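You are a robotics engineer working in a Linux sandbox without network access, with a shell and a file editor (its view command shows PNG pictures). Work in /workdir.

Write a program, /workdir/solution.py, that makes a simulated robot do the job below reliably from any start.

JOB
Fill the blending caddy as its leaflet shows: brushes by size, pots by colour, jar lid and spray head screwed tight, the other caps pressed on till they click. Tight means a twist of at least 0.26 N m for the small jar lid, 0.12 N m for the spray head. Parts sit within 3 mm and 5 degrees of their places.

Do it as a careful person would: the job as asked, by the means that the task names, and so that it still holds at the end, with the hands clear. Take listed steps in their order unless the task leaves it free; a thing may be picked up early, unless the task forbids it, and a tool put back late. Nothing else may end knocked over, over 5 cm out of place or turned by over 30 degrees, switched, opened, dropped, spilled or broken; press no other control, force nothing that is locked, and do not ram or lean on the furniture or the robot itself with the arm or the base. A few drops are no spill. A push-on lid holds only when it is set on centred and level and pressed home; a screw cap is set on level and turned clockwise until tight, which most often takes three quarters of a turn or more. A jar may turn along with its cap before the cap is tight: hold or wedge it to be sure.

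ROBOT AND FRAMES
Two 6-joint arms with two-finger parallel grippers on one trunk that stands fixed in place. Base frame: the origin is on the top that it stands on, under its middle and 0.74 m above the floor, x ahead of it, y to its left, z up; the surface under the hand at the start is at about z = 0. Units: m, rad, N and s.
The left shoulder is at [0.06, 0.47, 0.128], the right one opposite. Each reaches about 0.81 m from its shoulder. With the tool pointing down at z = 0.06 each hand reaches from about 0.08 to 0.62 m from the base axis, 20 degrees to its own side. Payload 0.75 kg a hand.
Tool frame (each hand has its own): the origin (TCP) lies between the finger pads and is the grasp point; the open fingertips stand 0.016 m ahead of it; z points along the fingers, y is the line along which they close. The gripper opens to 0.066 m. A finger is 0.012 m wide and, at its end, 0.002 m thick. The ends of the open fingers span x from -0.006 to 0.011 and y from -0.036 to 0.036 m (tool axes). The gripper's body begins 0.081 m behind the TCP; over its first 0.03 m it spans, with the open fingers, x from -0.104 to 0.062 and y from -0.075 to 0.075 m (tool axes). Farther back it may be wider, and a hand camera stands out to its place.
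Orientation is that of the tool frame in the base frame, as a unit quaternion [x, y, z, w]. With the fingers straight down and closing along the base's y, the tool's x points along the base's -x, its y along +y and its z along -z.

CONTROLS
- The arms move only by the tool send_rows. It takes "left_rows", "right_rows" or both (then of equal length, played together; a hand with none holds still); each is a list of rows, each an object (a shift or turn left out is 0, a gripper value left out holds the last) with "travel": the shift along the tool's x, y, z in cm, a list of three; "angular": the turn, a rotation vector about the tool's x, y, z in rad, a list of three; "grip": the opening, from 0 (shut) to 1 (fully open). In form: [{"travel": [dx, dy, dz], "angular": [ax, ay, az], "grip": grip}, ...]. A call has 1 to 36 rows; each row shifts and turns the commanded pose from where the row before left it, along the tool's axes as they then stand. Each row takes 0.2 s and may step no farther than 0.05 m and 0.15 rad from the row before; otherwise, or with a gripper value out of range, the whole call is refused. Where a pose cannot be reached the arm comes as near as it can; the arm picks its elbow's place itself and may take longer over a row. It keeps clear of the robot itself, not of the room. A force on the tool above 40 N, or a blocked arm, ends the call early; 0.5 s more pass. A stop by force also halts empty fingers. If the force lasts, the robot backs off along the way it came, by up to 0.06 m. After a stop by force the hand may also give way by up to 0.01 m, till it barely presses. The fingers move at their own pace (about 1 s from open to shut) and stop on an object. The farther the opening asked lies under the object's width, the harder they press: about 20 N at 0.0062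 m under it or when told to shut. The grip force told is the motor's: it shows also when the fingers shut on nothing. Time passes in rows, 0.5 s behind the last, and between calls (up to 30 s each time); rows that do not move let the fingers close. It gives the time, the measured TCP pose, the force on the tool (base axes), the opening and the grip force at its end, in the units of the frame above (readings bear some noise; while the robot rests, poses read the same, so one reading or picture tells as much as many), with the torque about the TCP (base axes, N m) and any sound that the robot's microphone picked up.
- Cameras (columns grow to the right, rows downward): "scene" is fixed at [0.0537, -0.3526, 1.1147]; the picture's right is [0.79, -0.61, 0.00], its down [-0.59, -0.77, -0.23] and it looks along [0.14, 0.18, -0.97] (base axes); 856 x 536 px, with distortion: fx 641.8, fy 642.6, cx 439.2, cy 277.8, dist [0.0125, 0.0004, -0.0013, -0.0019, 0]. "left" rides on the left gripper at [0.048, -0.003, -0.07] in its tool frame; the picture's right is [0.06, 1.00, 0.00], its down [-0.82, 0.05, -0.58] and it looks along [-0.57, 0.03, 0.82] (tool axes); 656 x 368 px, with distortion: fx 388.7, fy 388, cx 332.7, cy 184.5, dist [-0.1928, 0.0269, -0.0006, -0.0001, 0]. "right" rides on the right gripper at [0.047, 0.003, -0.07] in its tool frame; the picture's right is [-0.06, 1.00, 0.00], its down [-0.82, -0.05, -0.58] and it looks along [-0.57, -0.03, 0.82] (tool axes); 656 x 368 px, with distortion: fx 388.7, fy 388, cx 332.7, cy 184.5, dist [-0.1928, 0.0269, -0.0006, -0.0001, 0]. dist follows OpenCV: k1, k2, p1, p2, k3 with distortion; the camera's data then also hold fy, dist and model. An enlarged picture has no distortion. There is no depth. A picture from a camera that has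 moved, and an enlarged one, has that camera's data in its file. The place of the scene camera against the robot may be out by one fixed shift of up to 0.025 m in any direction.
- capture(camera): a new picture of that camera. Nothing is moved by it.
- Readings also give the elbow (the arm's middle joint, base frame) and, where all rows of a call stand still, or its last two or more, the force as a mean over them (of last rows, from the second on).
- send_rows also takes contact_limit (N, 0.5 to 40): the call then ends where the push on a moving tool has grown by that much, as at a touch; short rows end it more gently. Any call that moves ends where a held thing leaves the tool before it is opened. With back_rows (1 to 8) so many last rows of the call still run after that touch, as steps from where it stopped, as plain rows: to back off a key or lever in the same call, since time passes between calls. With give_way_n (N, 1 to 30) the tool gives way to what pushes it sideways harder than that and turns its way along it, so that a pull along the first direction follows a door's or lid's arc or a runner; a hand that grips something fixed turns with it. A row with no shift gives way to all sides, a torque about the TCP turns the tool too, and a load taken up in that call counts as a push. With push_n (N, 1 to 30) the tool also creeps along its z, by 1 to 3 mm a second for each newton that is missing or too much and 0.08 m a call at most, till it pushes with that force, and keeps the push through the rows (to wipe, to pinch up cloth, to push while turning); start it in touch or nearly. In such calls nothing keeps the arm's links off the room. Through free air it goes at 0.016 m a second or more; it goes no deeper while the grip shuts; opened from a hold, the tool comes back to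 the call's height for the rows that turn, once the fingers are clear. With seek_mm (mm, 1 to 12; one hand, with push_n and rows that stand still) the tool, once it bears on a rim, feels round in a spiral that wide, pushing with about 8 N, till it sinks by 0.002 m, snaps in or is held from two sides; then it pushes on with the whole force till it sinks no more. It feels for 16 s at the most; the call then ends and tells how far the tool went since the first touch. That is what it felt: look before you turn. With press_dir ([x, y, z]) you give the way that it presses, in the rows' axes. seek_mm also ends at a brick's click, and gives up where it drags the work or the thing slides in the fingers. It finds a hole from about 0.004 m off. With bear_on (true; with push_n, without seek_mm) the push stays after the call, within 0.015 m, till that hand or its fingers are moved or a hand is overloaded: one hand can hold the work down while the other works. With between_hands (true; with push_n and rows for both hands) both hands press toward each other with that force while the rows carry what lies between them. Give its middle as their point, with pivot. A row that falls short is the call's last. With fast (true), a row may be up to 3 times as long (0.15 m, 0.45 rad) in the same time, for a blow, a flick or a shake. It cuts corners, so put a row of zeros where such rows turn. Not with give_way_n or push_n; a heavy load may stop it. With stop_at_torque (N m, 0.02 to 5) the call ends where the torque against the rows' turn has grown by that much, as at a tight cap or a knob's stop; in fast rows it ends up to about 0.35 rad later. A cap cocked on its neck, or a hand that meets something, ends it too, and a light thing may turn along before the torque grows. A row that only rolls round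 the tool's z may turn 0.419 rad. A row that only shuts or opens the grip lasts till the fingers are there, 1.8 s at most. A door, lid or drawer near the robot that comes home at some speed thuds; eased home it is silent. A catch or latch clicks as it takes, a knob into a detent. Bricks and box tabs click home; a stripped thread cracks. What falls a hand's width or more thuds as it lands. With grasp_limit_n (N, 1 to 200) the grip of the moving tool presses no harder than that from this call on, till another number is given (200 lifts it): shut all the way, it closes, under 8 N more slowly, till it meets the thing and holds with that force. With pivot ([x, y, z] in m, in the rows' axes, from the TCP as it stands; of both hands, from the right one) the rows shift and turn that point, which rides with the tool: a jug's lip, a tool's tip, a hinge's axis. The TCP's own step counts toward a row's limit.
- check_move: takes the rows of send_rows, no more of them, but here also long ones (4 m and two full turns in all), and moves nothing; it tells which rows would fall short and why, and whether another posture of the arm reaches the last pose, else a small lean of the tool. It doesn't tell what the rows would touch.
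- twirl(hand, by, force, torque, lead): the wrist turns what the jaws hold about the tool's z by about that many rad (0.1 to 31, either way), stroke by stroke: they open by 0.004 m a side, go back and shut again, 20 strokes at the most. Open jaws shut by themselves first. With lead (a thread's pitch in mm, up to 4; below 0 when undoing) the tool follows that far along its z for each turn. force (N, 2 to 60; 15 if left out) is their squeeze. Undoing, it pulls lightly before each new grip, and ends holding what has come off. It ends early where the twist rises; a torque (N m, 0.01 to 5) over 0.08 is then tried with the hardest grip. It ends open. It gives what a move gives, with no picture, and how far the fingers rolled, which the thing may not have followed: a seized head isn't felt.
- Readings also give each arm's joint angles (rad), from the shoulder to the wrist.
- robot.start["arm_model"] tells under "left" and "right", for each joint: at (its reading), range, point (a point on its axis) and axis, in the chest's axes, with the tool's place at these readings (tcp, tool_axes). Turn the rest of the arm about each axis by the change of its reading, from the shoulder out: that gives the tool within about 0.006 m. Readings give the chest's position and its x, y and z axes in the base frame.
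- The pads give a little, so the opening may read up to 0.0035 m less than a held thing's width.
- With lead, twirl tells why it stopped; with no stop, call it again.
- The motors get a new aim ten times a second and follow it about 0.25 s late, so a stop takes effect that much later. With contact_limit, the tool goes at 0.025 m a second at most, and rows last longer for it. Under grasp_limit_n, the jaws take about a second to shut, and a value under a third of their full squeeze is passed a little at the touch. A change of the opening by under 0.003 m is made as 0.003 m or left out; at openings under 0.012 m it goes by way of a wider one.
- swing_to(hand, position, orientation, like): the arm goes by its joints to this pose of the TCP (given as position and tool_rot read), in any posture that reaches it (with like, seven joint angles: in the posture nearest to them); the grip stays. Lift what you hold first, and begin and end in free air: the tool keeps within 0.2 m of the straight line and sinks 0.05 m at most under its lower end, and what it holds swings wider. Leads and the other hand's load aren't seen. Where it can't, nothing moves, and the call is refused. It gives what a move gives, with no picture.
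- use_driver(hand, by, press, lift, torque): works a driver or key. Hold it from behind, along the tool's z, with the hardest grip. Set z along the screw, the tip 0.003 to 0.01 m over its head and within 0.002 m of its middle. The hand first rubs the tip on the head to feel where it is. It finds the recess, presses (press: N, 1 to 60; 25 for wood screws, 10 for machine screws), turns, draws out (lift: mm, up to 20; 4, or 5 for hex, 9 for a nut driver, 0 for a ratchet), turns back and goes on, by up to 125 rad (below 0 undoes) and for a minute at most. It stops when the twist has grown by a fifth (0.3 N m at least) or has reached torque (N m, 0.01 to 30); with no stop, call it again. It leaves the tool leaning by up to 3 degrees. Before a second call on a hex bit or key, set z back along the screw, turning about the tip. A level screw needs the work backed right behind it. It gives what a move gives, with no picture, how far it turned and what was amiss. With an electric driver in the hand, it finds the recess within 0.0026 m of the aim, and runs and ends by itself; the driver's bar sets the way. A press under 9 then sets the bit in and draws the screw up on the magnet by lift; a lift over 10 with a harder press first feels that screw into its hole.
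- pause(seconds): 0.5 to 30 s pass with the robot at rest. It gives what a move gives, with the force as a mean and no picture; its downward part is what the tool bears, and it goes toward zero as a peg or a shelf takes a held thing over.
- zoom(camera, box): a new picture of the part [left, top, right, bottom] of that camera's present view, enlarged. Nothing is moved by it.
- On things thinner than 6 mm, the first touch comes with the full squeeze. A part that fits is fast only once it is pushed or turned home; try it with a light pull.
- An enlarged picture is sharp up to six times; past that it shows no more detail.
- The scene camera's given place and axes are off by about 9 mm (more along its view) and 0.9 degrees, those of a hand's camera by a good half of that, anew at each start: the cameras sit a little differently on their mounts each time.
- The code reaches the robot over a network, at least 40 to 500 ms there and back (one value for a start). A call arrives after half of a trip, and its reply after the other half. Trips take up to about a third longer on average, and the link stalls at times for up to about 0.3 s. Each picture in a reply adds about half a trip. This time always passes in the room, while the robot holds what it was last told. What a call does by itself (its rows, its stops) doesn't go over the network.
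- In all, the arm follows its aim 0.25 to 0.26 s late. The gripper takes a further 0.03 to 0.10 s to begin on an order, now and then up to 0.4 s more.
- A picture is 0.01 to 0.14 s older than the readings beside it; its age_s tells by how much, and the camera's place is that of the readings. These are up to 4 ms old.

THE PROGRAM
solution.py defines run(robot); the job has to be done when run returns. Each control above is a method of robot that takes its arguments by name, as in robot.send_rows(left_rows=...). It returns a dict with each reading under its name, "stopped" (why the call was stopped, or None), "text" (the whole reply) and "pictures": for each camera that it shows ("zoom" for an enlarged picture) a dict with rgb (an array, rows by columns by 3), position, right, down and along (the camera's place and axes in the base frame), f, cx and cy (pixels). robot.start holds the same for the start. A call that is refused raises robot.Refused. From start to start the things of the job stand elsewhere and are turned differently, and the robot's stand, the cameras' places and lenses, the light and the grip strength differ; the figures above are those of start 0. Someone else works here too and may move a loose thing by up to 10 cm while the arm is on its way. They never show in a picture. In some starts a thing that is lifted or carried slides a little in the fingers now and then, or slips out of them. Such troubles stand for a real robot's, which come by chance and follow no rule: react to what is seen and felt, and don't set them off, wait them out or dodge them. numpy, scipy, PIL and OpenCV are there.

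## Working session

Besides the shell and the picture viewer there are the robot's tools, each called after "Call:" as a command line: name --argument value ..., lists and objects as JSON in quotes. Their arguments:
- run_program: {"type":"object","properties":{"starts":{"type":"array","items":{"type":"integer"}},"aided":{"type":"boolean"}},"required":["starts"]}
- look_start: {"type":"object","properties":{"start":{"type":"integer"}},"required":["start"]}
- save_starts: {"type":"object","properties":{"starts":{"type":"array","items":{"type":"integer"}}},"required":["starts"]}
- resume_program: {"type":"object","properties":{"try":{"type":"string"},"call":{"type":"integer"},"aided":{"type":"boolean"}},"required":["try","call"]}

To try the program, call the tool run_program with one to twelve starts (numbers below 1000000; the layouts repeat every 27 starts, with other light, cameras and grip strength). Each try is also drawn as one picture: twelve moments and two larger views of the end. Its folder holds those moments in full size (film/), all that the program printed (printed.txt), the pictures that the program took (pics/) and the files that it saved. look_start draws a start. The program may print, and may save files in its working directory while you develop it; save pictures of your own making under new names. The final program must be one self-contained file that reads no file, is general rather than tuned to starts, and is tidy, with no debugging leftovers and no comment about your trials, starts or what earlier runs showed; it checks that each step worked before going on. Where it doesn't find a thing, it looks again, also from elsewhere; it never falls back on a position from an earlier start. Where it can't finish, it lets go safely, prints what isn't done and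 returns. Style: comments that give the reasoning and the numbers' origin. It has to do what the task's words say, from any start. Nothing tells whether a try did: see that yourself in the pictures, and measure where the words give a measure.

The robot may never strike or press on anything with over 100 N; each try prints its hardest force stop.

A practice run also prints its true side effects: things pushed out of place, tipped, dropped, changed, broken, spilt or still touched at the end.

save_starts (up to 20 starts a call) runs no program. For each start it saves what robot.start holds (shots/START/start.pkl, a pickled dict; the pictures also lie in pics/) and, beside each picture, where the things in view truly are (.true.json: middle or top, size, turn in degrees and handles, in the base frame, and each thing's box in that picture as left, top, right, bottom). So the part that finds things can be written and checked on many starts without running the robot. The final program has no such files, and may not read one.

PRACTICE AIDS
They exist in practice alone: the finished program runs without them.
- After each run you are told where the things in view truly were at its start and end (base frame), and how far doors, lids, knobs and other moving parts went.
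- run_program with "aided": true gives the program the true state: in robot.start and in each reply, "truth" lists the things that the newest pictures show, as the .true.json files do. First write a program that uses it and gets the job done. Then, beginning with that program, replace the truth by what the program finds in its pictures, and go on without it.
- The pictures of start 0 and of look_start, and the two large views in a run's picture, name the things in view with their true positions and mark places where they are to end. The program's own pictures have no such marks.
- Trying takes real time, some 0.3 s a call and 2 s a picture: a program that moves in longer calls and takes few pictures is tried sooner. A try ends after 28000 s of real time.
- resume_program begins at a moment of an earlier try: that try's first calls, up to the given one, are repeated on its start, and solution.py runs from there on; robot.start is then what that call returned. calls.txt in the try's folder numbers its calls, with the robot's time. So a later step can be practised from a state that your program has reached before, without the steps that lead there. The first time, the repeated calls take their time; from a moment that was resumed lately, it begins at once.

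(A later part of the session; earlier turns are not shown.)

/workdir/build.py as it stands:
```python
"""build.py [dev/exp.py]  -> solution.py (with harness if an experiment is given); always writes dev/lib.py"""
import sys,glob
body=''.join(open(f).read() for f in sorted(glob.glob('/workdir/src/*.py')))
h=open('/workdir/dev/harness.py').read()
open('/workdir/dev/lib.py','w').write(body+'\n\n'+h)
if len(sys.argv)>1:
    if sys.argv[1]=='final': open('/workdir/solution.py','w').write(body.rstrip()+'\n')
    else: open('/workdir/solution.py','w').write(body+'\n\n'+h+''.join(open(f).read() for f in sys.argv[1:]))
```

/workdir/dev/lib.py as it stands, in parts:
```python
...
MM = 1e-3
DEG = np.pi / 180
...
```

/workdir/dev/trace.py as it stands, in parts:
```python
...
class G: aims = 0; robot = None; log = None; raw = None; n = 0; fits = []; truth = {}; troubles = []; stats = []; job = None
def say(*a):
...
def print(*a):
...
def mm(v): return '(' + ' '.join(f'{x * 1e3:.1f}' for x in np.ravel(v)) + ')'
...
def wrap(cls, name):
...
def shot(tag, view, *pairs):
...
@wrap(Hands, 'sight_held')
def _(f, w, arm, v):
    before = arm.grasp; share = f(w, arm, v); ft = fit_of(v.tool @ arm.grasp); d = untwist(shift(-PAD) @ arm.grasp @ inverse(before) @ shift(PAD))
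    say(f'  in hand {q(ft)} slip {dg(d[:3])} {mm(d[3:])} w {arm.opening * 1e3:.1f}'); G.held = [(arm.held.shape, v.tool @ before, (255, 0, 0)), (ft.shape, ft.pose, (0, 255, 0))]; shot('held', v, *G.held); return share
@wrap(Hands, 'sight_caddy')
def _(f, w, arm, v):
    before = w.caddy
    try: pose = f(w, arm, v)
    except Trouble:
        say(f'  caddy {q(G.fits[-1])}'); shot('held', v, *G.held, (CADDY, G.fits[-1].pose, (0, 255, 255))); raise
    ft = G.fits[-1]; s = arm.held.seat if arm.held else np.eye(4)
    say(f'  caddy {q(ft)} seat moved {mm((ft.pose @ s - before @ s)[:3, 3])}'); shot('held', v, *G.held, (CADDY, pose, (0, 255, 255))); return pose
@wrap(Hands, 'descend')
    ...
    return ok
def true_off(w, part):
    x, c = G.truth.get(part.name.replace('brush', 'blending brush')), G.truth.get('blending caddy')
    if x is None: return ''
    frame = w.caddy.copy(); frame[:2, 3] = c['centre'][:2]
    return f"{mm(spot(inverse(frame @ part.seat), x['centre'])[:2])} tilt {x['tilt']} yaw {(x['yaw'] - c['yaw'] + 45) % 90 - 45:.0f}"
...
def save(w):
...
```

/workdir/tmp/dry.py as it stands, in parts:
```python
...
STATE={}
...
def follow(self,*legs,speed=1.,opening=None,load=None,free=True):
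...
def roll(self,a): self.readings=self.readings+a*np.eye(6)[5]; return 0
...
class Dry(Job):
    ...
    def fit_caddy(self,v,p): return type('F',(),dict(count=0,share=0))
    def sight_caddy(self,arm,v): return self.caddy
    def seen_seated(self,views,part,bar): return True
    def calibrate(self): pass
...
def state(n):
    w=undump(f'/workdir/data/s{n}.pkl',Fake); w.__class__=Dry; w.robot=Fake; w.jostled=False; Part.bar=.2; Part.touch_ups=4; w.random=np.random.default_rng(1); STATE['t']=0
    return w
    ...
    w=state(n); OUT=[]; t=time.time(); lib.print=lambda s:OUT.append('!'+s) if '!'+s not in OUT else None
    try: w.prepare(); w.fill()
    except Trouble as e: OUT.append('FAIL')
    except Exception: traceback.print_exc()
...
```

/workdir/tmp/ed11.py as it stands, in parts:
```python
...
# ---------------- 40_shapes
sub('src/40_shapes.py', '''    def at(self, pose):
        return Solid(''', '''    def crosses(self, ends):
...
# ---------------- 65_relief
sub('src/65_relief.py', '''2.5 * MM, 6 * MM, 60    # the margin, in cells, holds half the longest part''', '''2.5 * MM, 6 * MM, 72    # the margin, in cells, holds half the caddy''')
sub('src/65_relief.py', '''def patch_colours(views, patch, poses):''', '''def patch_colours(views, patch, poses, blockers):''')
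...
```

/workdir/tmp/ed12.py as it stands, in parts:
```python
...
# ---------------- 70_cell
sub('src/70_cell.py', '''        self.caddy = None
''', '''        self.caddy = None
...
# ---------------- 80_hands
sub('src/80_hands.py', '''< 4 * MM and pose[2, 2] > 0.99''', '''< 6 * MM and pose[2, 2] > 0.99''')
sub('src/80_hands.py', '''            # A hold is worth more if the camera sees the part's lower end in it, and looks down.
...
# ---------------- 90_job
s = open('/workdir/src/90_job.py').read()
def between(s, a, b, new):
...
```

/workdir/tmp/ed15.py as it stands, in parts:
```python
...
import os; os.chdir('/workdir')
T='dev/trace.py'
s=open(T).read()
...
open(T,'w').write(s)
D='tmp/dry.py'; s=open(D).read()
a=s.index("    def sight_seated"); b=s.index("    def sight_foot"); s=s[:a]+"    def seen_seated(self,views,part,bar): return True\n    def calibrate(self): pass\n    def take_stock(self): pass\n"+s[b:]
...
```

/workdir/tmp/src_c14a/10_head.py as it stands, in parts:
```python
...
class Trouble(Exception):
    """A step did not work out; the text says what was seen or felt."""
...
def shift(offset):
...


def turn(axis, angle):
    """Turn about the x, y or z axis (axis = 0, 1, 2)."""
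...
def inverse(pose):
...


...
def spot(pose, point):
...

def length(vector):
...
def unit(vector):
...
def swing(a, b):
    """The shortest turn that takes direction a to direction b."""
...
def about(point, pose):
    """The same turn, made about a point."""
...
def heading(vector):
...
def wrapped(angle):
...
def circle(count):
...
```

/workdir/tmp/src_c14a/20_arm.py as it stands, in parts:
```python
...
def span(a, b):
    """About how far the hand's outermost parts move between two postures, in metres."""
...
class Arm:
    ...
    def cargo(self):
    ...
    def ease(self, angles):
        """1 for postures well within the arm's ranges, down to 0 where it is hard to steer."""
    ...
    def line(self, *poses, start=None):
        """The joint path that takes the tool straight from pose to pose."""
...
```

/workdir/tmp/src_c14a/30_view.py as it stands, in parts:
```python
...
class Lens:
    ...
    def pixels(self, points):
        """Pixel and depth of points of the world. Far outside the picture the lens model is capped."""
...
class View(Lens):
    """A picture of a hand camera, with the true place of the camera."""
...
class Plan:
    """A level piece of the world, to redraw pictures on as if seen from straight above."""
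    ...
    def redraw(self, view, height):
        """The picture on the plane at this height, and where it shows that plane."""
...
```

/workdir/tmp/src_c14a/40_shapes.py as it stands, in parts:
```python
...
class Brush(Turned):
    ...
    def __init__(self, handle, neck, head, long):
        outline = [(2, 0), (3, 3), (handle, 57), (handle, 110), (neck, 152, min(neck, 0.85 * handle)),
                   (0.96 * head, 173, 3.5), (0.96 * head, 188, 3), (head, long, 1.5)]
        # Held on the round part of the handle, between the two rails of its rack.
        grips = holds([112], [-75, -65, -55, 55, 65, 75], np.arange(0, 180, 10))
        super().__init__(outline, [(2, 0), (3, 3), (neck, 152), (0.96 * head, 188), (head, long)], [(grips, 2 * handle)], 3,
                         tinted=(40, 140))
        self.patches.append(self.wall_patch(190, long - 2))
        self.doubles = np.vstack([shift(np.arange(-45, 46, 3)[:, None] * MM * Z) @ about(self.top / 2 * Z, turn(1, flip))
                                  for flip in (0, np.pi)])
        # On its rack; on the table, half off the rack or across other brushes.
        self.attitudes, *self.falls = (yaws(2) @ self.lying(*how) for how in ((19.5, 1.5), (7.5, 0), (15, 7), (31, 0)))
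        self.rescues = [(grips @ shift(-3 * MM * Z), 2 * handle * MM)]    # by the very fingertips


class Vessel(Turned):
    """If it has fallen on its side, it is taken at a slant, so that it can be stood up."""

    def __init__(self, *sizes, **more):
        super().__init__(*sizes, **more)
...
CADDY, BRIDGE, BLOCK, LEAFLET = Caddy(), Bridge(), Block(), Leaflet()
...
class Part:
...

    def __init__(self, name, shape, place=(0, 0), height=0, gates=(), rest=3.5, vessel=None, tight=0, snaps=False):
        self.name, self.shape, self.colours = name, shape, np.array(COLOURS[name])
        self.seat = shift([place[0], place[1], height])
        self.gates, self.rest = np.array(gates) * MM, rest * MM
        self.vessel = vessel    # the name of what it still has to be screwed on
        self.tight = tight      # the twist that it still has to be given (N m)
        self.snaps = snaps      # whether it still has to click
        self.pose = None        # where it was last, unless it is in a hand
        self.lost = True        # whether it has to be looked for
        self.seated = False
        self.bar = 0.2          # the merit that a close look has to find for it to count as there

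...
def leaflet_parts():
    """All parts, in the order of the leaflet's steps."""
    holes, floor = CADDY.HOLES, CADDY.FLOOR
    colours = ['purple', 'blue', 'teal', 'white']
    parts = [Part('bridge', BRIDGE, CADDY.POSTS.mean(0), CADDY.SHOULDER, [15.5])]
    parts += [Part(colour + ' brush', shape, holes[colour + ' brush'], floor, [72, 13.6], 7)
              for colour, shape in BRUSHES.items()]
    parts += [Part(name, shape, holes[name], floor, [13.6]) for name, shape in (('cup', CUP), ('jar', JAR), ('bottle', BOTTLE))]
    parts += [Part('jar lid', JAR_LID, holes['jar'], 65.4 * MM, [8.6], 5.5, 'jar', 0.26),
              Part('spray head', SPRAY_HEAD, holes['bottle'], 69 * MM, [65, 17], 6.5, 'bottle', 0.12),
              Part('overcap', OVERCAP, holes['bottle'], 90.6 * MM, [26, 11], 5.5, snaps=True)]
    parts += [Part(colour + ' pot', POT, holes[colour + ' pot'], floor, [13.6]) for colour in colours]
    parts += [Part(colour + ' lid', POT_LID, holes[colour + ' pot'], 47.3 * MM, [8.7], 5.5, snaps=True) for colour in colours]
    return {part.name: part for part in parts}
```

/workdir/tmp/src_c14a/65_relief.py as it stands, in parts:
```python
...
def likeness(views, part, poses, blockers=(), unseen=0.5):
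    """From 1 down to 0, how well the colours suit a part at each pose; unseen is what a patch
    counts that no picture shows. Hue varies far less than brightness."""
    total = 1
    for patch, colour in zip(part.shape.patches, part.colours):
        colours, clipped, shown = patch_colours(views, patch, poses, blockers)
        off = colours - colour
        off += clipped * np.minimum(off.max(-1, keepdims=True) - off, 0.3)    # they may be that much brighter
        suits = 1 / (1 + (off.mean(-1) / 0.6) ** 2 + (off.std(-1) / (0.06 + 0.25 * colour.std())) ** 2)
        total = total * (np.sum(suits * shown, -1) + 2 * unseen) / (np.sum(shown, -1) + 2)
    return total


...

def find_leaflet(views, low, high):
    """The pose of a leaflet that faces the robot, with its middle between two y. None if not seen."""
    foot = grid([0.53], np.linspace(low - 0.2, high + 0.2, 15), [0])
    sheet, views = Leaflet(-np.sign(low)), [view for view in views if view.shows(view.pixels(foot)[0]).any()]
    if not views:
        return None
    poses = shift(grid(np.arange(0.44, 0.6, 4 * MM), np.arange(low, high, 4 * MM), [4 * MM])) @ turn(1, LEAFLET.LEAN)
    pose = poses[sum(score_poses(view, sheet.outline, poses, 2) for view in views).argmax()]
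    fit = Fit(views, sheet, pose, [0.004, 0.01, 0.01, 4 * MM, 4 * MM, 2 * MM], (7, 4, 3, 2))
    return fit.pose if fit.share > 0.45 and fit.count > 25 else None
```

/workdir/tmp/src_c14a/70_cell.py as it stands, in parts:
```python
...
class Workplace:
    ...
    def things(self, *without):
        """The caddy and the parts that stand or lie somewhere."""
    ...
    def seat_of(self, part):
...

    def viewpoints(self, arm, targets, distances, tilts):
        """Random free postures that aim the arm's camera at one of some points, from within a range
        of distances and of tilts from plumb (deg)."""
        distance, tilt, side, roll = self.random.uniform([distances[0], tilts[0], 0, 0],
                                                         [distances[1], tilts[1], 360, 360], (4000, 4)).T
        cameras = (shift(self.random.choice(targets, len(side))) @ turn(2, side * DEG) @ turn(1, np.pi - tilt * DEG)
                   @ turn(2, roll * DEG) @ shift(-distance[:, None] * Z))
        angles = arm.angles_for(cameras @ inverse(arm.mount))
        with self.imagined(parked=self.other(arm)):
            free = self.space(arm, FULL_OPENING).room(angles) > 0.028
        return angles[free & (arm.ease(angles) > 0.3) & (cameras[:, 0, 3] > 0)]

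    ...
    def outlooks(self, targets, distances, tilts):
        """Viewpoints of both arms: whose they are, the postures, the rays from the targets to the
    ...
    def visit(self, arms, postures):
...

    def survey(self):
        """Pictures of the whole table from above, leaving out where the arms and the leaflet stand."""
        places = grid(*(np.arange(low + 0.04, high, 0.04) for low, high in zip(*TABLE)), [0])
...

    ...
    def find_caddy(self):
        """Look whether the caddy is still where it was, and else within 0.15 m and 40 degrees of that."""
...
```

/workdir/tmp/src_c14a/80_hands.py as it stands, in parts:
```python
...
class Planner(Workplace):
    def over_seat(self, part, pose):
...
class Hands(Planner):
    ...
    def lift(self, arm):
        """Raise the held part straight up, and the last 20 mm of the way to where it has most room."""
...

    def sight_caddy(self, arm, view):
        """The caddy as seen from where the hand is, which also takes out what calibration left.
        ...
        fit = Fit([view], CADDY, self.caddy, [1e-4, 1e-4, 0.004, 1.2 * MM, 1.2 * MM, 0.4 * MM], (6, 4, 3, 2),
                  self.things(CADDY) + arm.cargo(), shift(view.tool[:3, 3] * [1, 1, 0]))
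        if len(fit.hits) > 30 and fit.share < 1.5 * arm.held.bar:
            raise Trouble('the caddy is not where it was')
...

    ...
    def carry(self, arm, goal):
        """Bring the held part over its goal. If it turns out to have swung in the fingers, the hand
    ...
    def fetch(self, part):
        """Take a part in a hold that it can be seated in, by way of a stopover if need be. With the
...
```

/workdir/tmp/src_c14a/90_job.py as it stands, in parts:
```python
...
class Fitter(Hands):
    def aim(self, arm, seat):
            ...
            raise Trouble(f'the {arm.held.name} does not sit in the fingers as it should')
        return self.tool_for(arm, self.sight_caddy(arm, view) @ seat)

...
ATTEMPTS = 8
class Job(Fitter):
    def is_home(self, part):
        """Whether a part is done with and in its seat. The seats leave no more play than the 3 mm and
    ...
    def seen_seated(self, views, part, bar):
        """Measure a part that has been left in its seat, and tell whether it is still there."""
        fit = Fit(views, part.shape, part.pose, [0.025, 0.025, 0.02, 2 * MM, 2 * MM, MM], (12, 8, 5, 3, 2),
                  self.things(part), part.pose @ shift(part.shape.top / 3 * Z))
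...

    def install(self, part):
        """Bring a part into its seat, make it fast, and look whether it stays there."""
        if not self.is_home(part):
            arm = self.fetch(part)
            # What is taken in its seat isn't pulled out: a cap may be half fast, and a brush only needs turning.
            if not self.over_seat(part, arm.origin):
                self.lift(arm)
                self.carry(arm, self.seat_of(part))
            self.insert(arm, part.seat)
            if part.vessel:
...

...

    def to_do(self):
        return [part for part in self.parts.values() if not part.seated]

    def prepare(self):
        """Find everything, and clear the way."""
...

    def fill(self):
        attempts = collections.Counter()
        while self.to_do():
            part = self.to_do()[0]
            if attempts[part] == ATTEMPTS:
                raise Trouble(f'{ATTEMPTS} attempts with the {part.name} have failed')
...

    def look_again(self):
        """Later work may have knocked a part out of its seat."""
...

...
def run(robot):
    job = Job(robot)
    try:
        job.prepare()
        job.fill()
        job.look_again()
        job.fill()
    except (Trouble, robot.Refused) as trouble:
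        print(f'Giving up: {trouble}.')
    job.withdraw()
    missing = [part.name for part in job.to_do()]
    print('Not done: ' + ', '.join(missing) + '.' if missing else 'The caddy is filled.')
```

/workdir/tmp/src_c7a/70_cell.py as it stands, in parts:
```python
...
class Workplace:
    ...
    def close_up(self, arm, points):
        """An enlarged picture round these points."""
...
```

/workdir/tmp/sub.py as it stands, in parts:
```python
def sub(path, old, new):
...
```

```bash
cd /workdir/tmp; cat st.py; ls ../runs | cut -d_ -f1 | sort | uniq -c | tail -14; OMP_NUM_THREADS=1 python3 st.py 052 053 060
```

```text
import re,glob,sys,collections,numpy as np
S=collections.defaultdict(list)
for p in sorted(sum((glob.glob(f'/workdir/runs/{r}_*/log.txt') for r in sys.argv[1:]),[])):
    part=None; fin=False; run=p.split('/')[-2]
    for l in open(p):
        c=l.split()[0] if l.split() else ''
        if 'final look' in l: fin=True
        if 'to do' in l: fin=False
        m=re.search(r' take (.*?) (left|right) ',l)
        if m: part=m[1]
        key=lambda n: n.split()[-1] if n.split()[-1] in('pot','lid') and 'jar' not in n else n
        m=re.search(r'sight \d+/\d+ merit ([\d.]+)',l)
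        if m: S['part',key(part)].append((float(m[1]),run,c))
        m=re.search(r'in hand (\d+)/(\d+)',l)
        if m and part: S['held',key(part)].append((int(m[1])/max(int(m[2]),1),run,c))
        m=re.search(r'seated (.*?) \d+/\d+ merit ([\d.]+)',l)
        if m: S['final' if fin else 'seated',key(m[1])].append((float(m[2]),run,c))
for k in sorted(S):
    v=sorted(S[k]); a=np.array([x[0] for x in v]); print(k[0],k[1],len(v),'med %.2f'%np.median(a),' '.join(f'{x[0]:.2f}' for x in v[:5]),v[0][1][:3]+v[0][1][9:],v[0][2])
      3 045
      4 046
     12 047
      4 048
      3 049
      1 050
      1 051
     12 052
     12 053
      1 057
      1 058
      1 059
      6 060
      1 061
final black brush 22 med 0.34 0.03 0.23 0.26 0.29 0.30 05340 c5668
final blue brush 22 med 0.45 0.13 0.34 0.38 0.39 0.41 05336 c1640
final bottle 1 med 0.65 0.65 05328 c2111
final bridge 22 med 0.65 0.16 0.46 0.48 0.53 0.55 05340 c5668
final closed bottle 21 med 0.53 0.41 0.42 0.44 0.47 0.48 05343 c1330
final closed jar 21 med 0.46 0.31 0.40 0.41 0.43 0.44 05353 c1280
final cup 22 med 0.53 0.38 0.41 0.42 0.46 0.48 05219 c1510
final green brush 22 med 0.41 0.33 0.35 0.37 0.38 0.38 05219 c1510
final jar 1 med 0.36 0.36 05347 c1262
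final jar lid 1 med 0.41 0.41 05347 c1262
final lid 88 med 0.75 0.42 0.48 0.52 0.53 0.53 05353 c1280
final overcap 22 med 0.59 0.48 0.49 0.51 0.52 0.54 05219 c1510
final pot 88 med 0.59 0.13 0.15 0.29 0.31 0.31 05219 c1510
final red brush 22 med 0.41 0.10 0.29 0.30 0.34 0.35 05340 c5668
final spray head 1 med 0.14 0.14 05328 c2111
final white brush 22 med 0.52 0.07 0.42 0.42 0.45 0.45 05340 c5668
held black brush 40 med 0.79 0.34 0.41 0.43 0.51 0.56 05350 c1517
held blue brush 64 med 0.93 0.42 0.56 0.57 0.59 0.67 05353 c328
held bottle 25 med 0.74 0.63 0.63 0.65 0.67 0.67 05217 c823
held bridge 50 med 0.85 0.31 0.31 0.37 0.38 0.39 05221 c212
held cup 30 med 0.86 0.61 0.64 0.67 0.70 0.73 05219 c776
held green brush 49 med 0.83 0.30 0.55 0.59 0.60 0.65 05224 c1578
held jar 23 med 0.56 0.22 0.31 0.36 0.40 0.45 05353 c542
held jar lid 65 med 0.95 0.70 0.70 0.71 0.74 0.74 05333 c788
held lid 86 med 0.98 0.66 0.68 0.69 0.74 0.75 05343 c1255
held overcap 75 med 0.93 0.79 0.79 0.85 0.85 0.86 05217 c104
held pot 78 med 0.79 0.45 0.49 0.50 0.52 0.52 05336 c1468
held red brush 52 med 0.90 0.43 0.77 0.80 0.80 0.81 05215 c1460
held spray head 70 med 0.71 0.36 0.44 0.45 0.46 0.54 05354 c770
held white brush 42 med 0.74 0.46 0.61 0.62 0.62 0.63 05353 c405
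part black brush 56 med 0.56 0.32 0.33 0.34 0.34 0.35 05219 c248
part blue brush 64 med 0.72 0.27 0.27 0.47 0.47 0.49 05336 c348
part bottle 24 med 0.67 0.57 0.60 0.61 0.62 0.64 05333 c94
part bridge 34 med 0.61 0.41 0.42 0.42 0.43 0.45 05221 c438
part cup 30 med 0.62 0.44 0.46 0.48 0.50 0.51 05219 c766
part green brush 78 med 0.62 0.11 0.17 0.18 0.22 0.35 05221 c2478
part jar 25 med 0.41 0.33 0.34 0.34 0.34 0.35 05353 c486
part jar lid 28 med 0.61 0.34 0.36 0.39 0.42 0.42 05221 c1283
part lid 83 med 0.76 0.33 0.41 0.45 0.46 0.47 05343 c1220
part overcap 45 med 0.73 0.58 0.59 0.61 0.63 0.65 05336 c1334
part pot 83 med 0.53 0.35 0.38 0.39 0.39 0.39 05339 c947
part red brush 56 med 0.67 0.40 0.42 0.44 0.47 0.55 05221 c751
part spray head 37 med 0.62 0.25 0.29 0.44 0.45 0.46 05328 c828
part white brush 62 med 0.74 0.28 0.30 0.39 0.46 0.49 05225 c1250
seated black brush 52 med 0.29 0.20 0.21 0.23 0.24 0.24 05350 c1524
seated blue brush 50 med 0.43 0.06 0.29 0.31 0.34 0.34 05219 c1673
seated bottle 20 med 0.69 0.60 0.62 0.62 0.63 0.65 05224 c767
seated bridge 28 med 0.64 0.21 0.51 0.55 0.56 0.57 05340 c141
seated closed bottle 18 med 0.61 0.53 0.59 0.59 0.59 0.59 05354 c992
seated closed jar 18 med 0.65 0.47 0.55 0.55 0.56 0.57 05339 c728
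seated cup 20 med 0.73 0.45 0.47 0.53 0.55 0.59 05353 c483
seated green brush 66 med 0.43 0.21 0.24 0.29 0.32 0.33 05221 c2104
seated jar 20 med 0.47 0.35 0.38 0.39 0.41 0.42 05221 c1225
seated lid 76 med 0.69 0.33 0.39 0.46 0.47 0.48 05328 c2025
seated overcap 18 med 0.66 0.43 0.58 0.60 0.61 0.63 05336 c1371
seated pot 76 med 0.55 0.31 0.33 0.37 0.39 0.40 05336 c1487
seated red brush 47 med 0.40 0.24 0.26 0.28 0.29 0.32 05214 c302
seated white brush 53 med 0.55 0.21 0.32 0.34 0.42 0.45 05340 c4807
```

```bash
cd /workdir/tmp; cat > ed1.py <<'EOF'
from sub import sub; import os; os.chdir('/workdir')
sub('src/65_relief.py', '''def find_leaflet(''', '''def bristle_end(view, shape, top):
    """Seen from above, the bristles end in a strip of even tan, 2 mm wide, between their streaked sides.
    It gives how clearly that shows near a point (0.35 to 0.75), the strip's heading and its middle."""
    plan = Plan(top[:2] - shape.radius - 0.016, top[:2] + shape.radius + 0.016, 0.15 * MM)
    image, shown = plan.redraw(view, top[2])
    red, _, blue = np.moveaxis(np.log(image + 10), 2, 0)
    streaks = length(np.dstack(np.gradient(cv2.GaussianBlur(red, (0, 0), 0.6))))
    even = np.float32(shown * np.clip((red - blue) / 0.8, 0, 1) / (1 + (streaks / 0.012) ** 2))
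    half = int(shape.radius / plan.step) + 2
    cells = np.moveaxis(np.mgrid[-half:half + 1, -half:half + 1], 0, 2) * plan.step

    def strip_at(angle):
        axes = turn(2, angle)[:2, :2]
        out = np.linalg.norm(cells @ axes / [0.97 * shape.radius, 0.9 * MM], 3, -1)
        strip = np.float32(np.clip(6.5 - 6 * out, 0, 1))
        scores = cv2.matchTemplate(even, strip / strip.sum(), cv2.TM_CCORR)
        # Wooden things below are as even, but wider.
        aside = np.rint(axes[:, 1] * 4.5 * MM / plan.step).astype(int)
        scores -= 0.6 * np.maximum(np.roll(scores, aside, (0, 1)), np.roll(scores, -aside, (0, 1)))
        i, j = np.unravel_index(scores.argmax(), scores.shape)
        return scores[i, j], angle, np.r_[plan.cells[i + half, j + half], top[2]]

    _, rough, _ = max(map(strip_at, np.arange(0, 180, 4) * DEG))
    return max(map(strip_at, rough + np.arange(-4, 4.1, 0.5) * DEG))


def find_leaflet(''')
sub('src/65_relief.py', '''(off.std(-1) / (0.06 + 0.25 * colour.std())) ** 2)''', '''(off.std(-1) / hues) ** 2)''')
sub('src/65_relief.py', '''        suits = 1 /''', '''        hues = 0.06 + 0.25 * colour.std() + 0.03 * abs(colour.mean())    # strong and dark colours vary more
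        suits = 1 /''')
sub('src/70_cell.py', '''    def viewpoints(self, arm''', '''    def close_up(self, view, point, radius):
        """An enlarged picture of what lies round a point near the middle of the last view."""
        pixel, depth = view.pixels(point)
        corners = np.clip(pixel + np.outer([-1, 1], view.focal * radius / depth), 0, view.size)
        return View(self.robot.zoom(camera=view.arm.name, box=corners.ravel().tolist())['pictures']['zoom'], view.arm)

    def viewpoints(self, arm''')
sub('src/70_cell.py', '''    def survey(self):''', '''    def look_down_on(self, point):
        """A picture from about straight over a point, by the arm that gets there most easily."""
        arms, postures, _, _ = self.outlooks(point[None], (0.15, 0.2), (0, 8))
        best = np.argsort([span(posture, arm.angles) - arm.ease(posture) for arm, posture in zip(arms, postures)])[:1]
        return self.visit(arms[best], postures[best])[0]

    def survey(self):''')
sub('src/80_hands.py', '''    def sight_caddy(self, arm, view):''', '''    def sight_caddy(self, view, bar):''')
sub('src/80_hands.py', '''self.things(CADDY) + arm.cargo(), shift''', '''self.things(CADDY) + view.arm.cargo(), shift''')
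sub('src/80_hands.py', '''fit.share < 1.5 * arm.held.bar:''', '''fit.share < bar:''')
sub('src/90_job.py', '''self.sight_caddy(arm, view) @ seat''', '''self.sight_caddy(view, min(1.5 * arm.held.bar, 0.3)) @ seat''')
sub('src/90_job.py', '''[0.025, 0.025, 0.02, 2 * MM''', '''[0.025, 0.025, 0.003, 2 * MM''')
sub('src/90_job.py', '''        if not self.is_home(part):
            arm = self.fetch(part)
            # What is taken in its seat isn't pulled out: a cap may be half fast, and a brush only needs turning.
            if not self.over_seat(part, arm.origin):
                self.lift(arm)
                self.carry(arm, self.seat_of(part))
''', '''        if part.askew or not self.is_home(part):
            arm, part.askew = self.fetch(part), False
            # What is taken in its seat isn't pulled out: a cap may be half fast, and a brush only needs its tip free.
            if not self.over_seat(part, arm.origin):
                self.lift(arm)
                self.carry(arm, self.seat_of(part))
            elif isinstance(part.shape, Brush):
                arm.follow(arm.line(shift(8 * MM * Z) @ arm.tool), speed=0.5)
''')
sub('src/90_job.py', '''    def to_do(self):
        return [part for part in self.parts.values() if not part.seated]
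''', '''    def to_do(self, parts=None):
        return [part for part in parts or self.parts.values() if not part.seated]
''')
sub('src/90_job.py', '''    def fill(self):
        attempts = collections.Counter()
        while self.to_do():
            part = self.to_do()[0]
''', '''    def fill(self, parts=None):
        """Install all parts, or some, in the leaflet's order."""
        attempts = collections.Counter()
        while self.to_do(parts):
            part = self.to_do(parts)[0]
''')
sub('src/90_job.py', '''    def look_again(self):''', '''    def sight_brush(self, part):
        """Measure from above how a brush leans and is turned in its seat, which no side view tells well enough."""
        for _ in range(3):
            top = spot(self.seat_of(part), part.shape.top * Z)
            view = self.look_down_on(top)
            seat = self.sight_caddy(view, 0) @ part.seat
            merit, angle, end = bristle_end(self.close_up(view, top, part.shape.radius + 0.014), part.shape, top)
            if merit > 0.25:
                lean, spin = spot(inverse(seat), end) * [1, 1, 0], wrapped(2 * (angle - heading(seat[:3, 0]))) / 2
                part.pose = self.seat_of(part) @ part.shape.leaning(lean) @ turn(2, spin)
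                # The picture tells these to 0.4 mm and 0.5 degrees. The rest of the brush is less off than its top.
                part.askew = length(lean) > 3 * MM or abs(spin) > 3.5 * DEG
                return
            self.find_caddy()
        raise Trouble(f'the bristles of the {part.name} are not made out')

    def straighten(self, brushes):
        """A brush stands on its tip, with play there and in the bridge. One in three topples as far
        as that allows, or has rolled between the fingers. Those are taken and set anew."""
        for rounds_left in reversed(range(ATTEMPTS)):
            for part in brushes:
                try:
                    self.sight_brush(part)
                except Trouble as trouble:
                    print(f'Not checked: {trouble}.')
                part.seated = not (part.askew and rounds_left)
            if not self.to_do(brushes):
                return
            self.fill(brushes)

    def look_again(self):''')
sub('src/90_job.py', '''    job = Job(robot)
    try:
        job.prepare()
        job.fill()
        job.look_again()
        job.fill()
''', '''    job = Job(robot)
    brushes = [part for part in job.parts.values() if isinstance(part.shape, Brush)]
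    try:
        job.prepare()
        job.fill([job.parts['bridge'], *brushes])
        job.straighten(brushes)
        for _ in range(3):
            job.fill()
            job.straighten(brushes)
            job.look_again()
            if not job.to_do():
                break
''')
sub('src/90_job.py', '''    missing = [part.name for part in job.to_do()]
''', '''    missing = [part.name + ' (askew)' * part.askew for part in job.parts.values() if part.askew or not part.seated]
''')
sub('src/40_shapes.py', '''        self.rescues = [(grips @ shift(-3 * MM * Z), 2 * handle * MM)]    # by the very fingertips
''', '''        self.rescues = [(grips @ shift(-3 * MM * Z), 2 * handle * MM)]    # by the very fingertips

    def leaning(self, lean):
        """Its pose in its seat if its top is off by so much. In the bridge, 67 mm up, it has 1.3 mm of play."""
        play = unit(lean) * min(length(lean), 1.3 * MM)
        return shift(play) @ about(67 * MM * Z, swing(Z, lean - play + (self.top - 67 * MM) * Z))
''')
sub('src/40_shapes.py', '''vessel=None, tight=0, snaps=False):''', '''vessel=None, tight=0, snaps=False, bar=0.2):''')
sub('src/40_shapes.py', '''        self.bar = 0.2          # the merit''', '''        self.askew = False      # whether it leans or is turned too far in its seat
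        self.bar = bar          # the merit''')
sub('src/40_shapes.py', '''CADDY.SHOULDER, [15.5])]''', '''CADDY.SHOULDER, [15.5], bar=0.3)]''')
# dev
sub('dev/trace.py', '''def _(f, w, arm, v):
    before = w.caddy
    try: pose = f(w, arm, v)
''', '''def _(f, w, v, bar):
    before, arm = w.caddy, v.arm
    if arm.held is None: G.held = []
    try: pose = f(w, v, bar)
''')
sub('dev/trace.py', '''shot('held', v, *G.held, (CADDY, pose, (0, 255, 255))); return pose''', '''arm.held and shot('held', v, *G.held, (CADDY, pose, (0, 255, 255))); return pose''')
sub('dev/trace.py', '''def true_off(''', '''_bristle_end = bristle_end
def bristle_end(view, shape, top):
    G.end = m, a, e = _bristle_end(view, shape, top); im = view.rgb.copy()
    for s in (-1, 1): cv2.circle(im, tuple(np.rint(view.pixels(e + s * shape.radius * turn(2, a)[:3, 0])[0]).astype(int)), 3, (0, 255, 0), -1)
    cv2.circle(im, tuple(np.rint(view.pixels(top)[0]).astype(int)), 3, (255, 0, 0), -1)
    cv2.imwrite(f'c{G.robot.calls:04d}_top.jpg', im[:, :, ::-1], [cv2.IMWRITE_JPEG_QUALITY, 85]); return G.end
@wrap(Job, 'sight_brush')
def _(f, w, part):
    f(w, part); off = inverse(w.seat_of(part)) @ part.pose
    say(f'  top {part.name} m {G.end[0]:.2f} lean {mm(spot(off, part.shape.top * Z)[:2])} spin {heading(off[:3, 0]) / DEG:.1f}' + ' ASKEW' * int(part.askew) + ' true ' + true_off(w, part))
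    if part.askew: G.stats.append('~' + part.name[:3])
@wrap(Job, 'straighten')
def _(f, w, brushes):
    say('== straighten'); save(w); G.stats.append('|'); f(w, brushes)
def true_off(''')
sub('tmp/dry.py', '''    def sight_caddy(self,arm,v): return self.caddy
''', '''    def sight_caddy(self,v,bar): return self.caddy
    def sight_brush(self,part):
        self.look_down_on(spot(self.seat_of(part),part.shape.top*Z)); k=part.name,self.parts['white lid'].seated
        part.askew=k not in STATE; STATE[k]=1
        if part.askew: part.pose=self.seat_of(part)@part.shape.leaning(.007*circle(16)[self.random.integers(16)])@turn(2,self.random.uniform(-.2,.2))
''')
sub('tmp/dry.py', '''Part.touch_ups=4; w.random=np.random.default_rng(1); STATE['t']=0''', '''Part.askew=False; w.random=np.random.default_rng(1); STATE.clear(); STATE['t']=0''')
sub('tmp/dry.py', '''    try: w.prepare(); w.fill()
''', '''    B=[p for p in w.parts.values() if 'brush' in p.name]
    try: w.prepare(); w.fill([w.parts['bridge'],*B]); OUT.append('|'); w.straighten(B); OUT.append('|'); w.fill(); OUT.append('|'); w.straighten(B)
''')
EOF
python3 ed1.py; cd ..; sed -i 's/part.askew = length(lean) > 3 \* MM or abs(spin) > 3.5 \* DEG/part.askew = bool(length(lean) > 3 * MM or abs(spin) > 3.5 * DEG)/' src/90_job.py; python3 build.py dev/trace.py; cd tmp; export OMP_NUM_THREADS=1; (python3 dry.py 0 9 12 3 5 7 > d1.out 2>&1 & python3 dry.py 24 26 1 2 4 6 > d2.out 2>&1; wait); cat d1.out d2.out
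```

```text
0 cpu 48 mv 659 spray head:r-80>S overcap:r-80>S bridge:r-15(4) | | jar lid:l-10>S | blue brush:r-65g[3]
9 cpu 45 mv 647 black brush:r-55>S blue brush:r-75>S | | jar lid:l-30>S spray head:r-60(2)[5] | red brush:r-65g[2]
12 cpu 66 mv 687 | green brush:r-55(5) | jar:l-30[3] bottle:l10>S jar lid:l-10>S spray head:r80(1) teal pot:l-30[5] white lid:l-10>S |
3 cpu 48 mv 700 spray head:r-80>S overcap:r-80(5)>S | | | blue brush:r-65g[3]
5 cpu 44 mv 702 overcap:r-80>S bridge:r0g(2) | | spray head:l130w4>S purple lid:r-30(2) | blue brush:r-65g[3]
7 cpu 52 mv 714 overcap:r-110>S | | cup:l-30>S jar lid:l0>S spray head:l-110w4>S | blue brush:r-65g[3]
24 cpu 64 mv 692 | | jar:l40>S bottle:l30>S jar lid:r-30(1) spray head:r-100w4>S white lid:l-10>S |
26 cpu 50 mv 608 black brush:r-55>S blue brush:r-75>S | | jar:l10>S jar lid:l-10>S spray head:r-20(4) | red brush:r-65g[2]
1 cpu 46 mv 683 spray head:r-120w4>S overcap:r-70>S bridge:r-15(3) | | cup:l-40>S jar lid:l-20>S blue lid:r0(4) | blue brush:r-65g[3]
2 cpu 49 mv 717 overcap:r-80>S bridge:r0(3) | | spray head:l-90w4>S spray head:l70(5) | blue brush:r-65g[3]
4 cpu 46 mv 718 spray head:r-120w4>S overcap:r-80>S bridge:r-15(2) | | cup:l20>S jar lid:l-10>S | blue brush:r-65g[3]
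6 cpu 45 mv 654 bottle:r-40>S | | cup:l0>S spray head:r-30(3) overcap:r80(-1) purple lid:r-30(3) | blue brush:r-65g[3]
```

```bash
cd /workdir/tmp; export OMP_NUM_THREADS=1; (python3 a6.py 0 1 2 3 4 5 6 7 8 9 10 11 12 13 14 > d1.out 2>&1 & python3 a6.py 15 16 17 18 19 20 21 22 23 24 25 26 30 53 54 > d2.out 2>&1; wait); cat d1.out d2.out
```

```text
Traceback (most recent call last):
  File "/workdir/tmp/a6.py", line 28, in <module>
    if n!='save': run(int(n))
                  ~~~^^^^^^^^
  File "/workdir/tmp/a6.py", line 5, in run
    w,T=load(n)
        ~~~~^^^
  File "/workdir/tmp/ortho.py", line 4, in load
    d=undump(f'/workdir/data/{n}.pkl'); w=d['w']; w.random=np.random.default_rng(1); renew(w); return w,d['truth']
  File "/workdir/dev/lib.py", line 2817, in undump
    return thaw(pickle.load(open(name, 'rb')), robot)
  File "/workdir/dev/lib.py", line 2804, in thaw
    if isinstance(v, Workplace) and not hasattr(v, 'back_wall'): v.back_wall = max(.68, v.leaflets[0][0, 3] + .2)
                                                                                        ^^^^^^^^^^
AttributeError: 'Job' object has no attribute 'leaflets'. Did you mean: 'leaflet'?
Traceback (most recent call last):
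  File "/workdir/tmp/a6.py", line 28, in <module>
    if n!='save': run(int(n))
                  ~~~^^^^^^^^
  File "/workdir/tmp/a6.py", line 5, in run
    w,T=load(n)
        ~~~~^^^
  File "/workdir/tmp/ortho.py", line 4, in load
    d=undump(f'/workdir/data/{n}.pkl'); w=d['w']; w.random=np.random.default_rng(1); renew(w); return w,d['truth']
  File "/workdir/dev/lib.py", line 2817, in undump
    return thaw(pickle.load(open(name, 'rb')), robot)
  File "/workdir/dev/lib.py", line 2804, in thaw
    if isinstance(v, Workplace) and not hasattr(v, 'back_wall'): v.back_wall = max(.68, v.leaflets[0][0, 3] + .2)
                                                                                        ^^^^^^^^^^
AttributeError: 'Job' object has no attribute 'leaflets'. Did you mean: 'leaflet'?
```

```bash
cd /workdir; sed -i "s/if isinstance(v, Workplace) and not hasattr(v, 'back_wall'): v.back_wall = max(.68, v.leaflets\[0\]\[0, 3\] + .2)/if isinstance(v, Workplace) and not hasattr(v, 'back_wall'): v.back_wall = max(.68, v.leaflets[0][0, 3] + .2) if hasattr(v, 'leaflets') else .68\n        if isinstance(v, Part) and not hasattr(v, 'askew'): v.askew = False/" dev/harness.py; python3 build.py dev/trace.py; cd tmp; export OMP_NUM_THREADS=1; (python3 a6.py 0 1 2 3 4 5 6 7 8 9 10 11 12 13 14 > d1.out 2>&1 & python3 a6.py 15 16 17 18 19 20 21 22 23 24 25 26 30 53 54 > d2.out 2>&1; wait); cat d1.out d2.out
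```

```text
0 18s jar r5 v0.15 m0.29
1 17s jar r4 v0.16 m0.35
2 17s jar r1 v0.22 m0.46
3 16s jar r1 v0.19 m0.41
4 17s jar r6 v0.14 m0.39
5 17s jar r0 v0.21 m0.35
6 17s jar r3 v0.20 m0.46
7 17s jar r0 v0.20 m0.45
8 17s jar r0 v0.22 m0.45
9 17s jar r1 v0.20 m0.43
10 17s jar r2 v0.21 m0.45
11 17s jar r2 v0.16 m0.46
12 16s jar r0 v0.20 m0.35 | teal pot r1 v0.35 m0.31
13 17s jar r2 v0.19 m0.42
14 16s jar r3 v0.16 m0.46
15 18s jar r0 v0.18 m0.42
16 17s jar r0 v0.20 m0.41
17 17s jar r3 v0.18 m0.44
18 17s jar r0 v0.25 m0.51 | overcap r7 v0.25 m0.60
19 17s blue brush r9 v0.19 m0.63 | jar r0 v0.21 m0.52
20 17s jar r3 v0.16 m0.38
21 17s jar r1 v0.18 m0.38 | overcap r9 v0.24 m0.58
22 17s jar r0 v0.20 m0.48
23 18s jar r2 v0.20 m0.50
24 18s jar r0 v0.21 m0.48
25 17s jar r2 v0.17 m0.46
26 17s jar r1 v0.19 m0.43
30 16s jar r1 v0.18 m0.39
53 17s jar r0 v0.20 m0.42
54 17s jar r0 v0.19 m0.46
```

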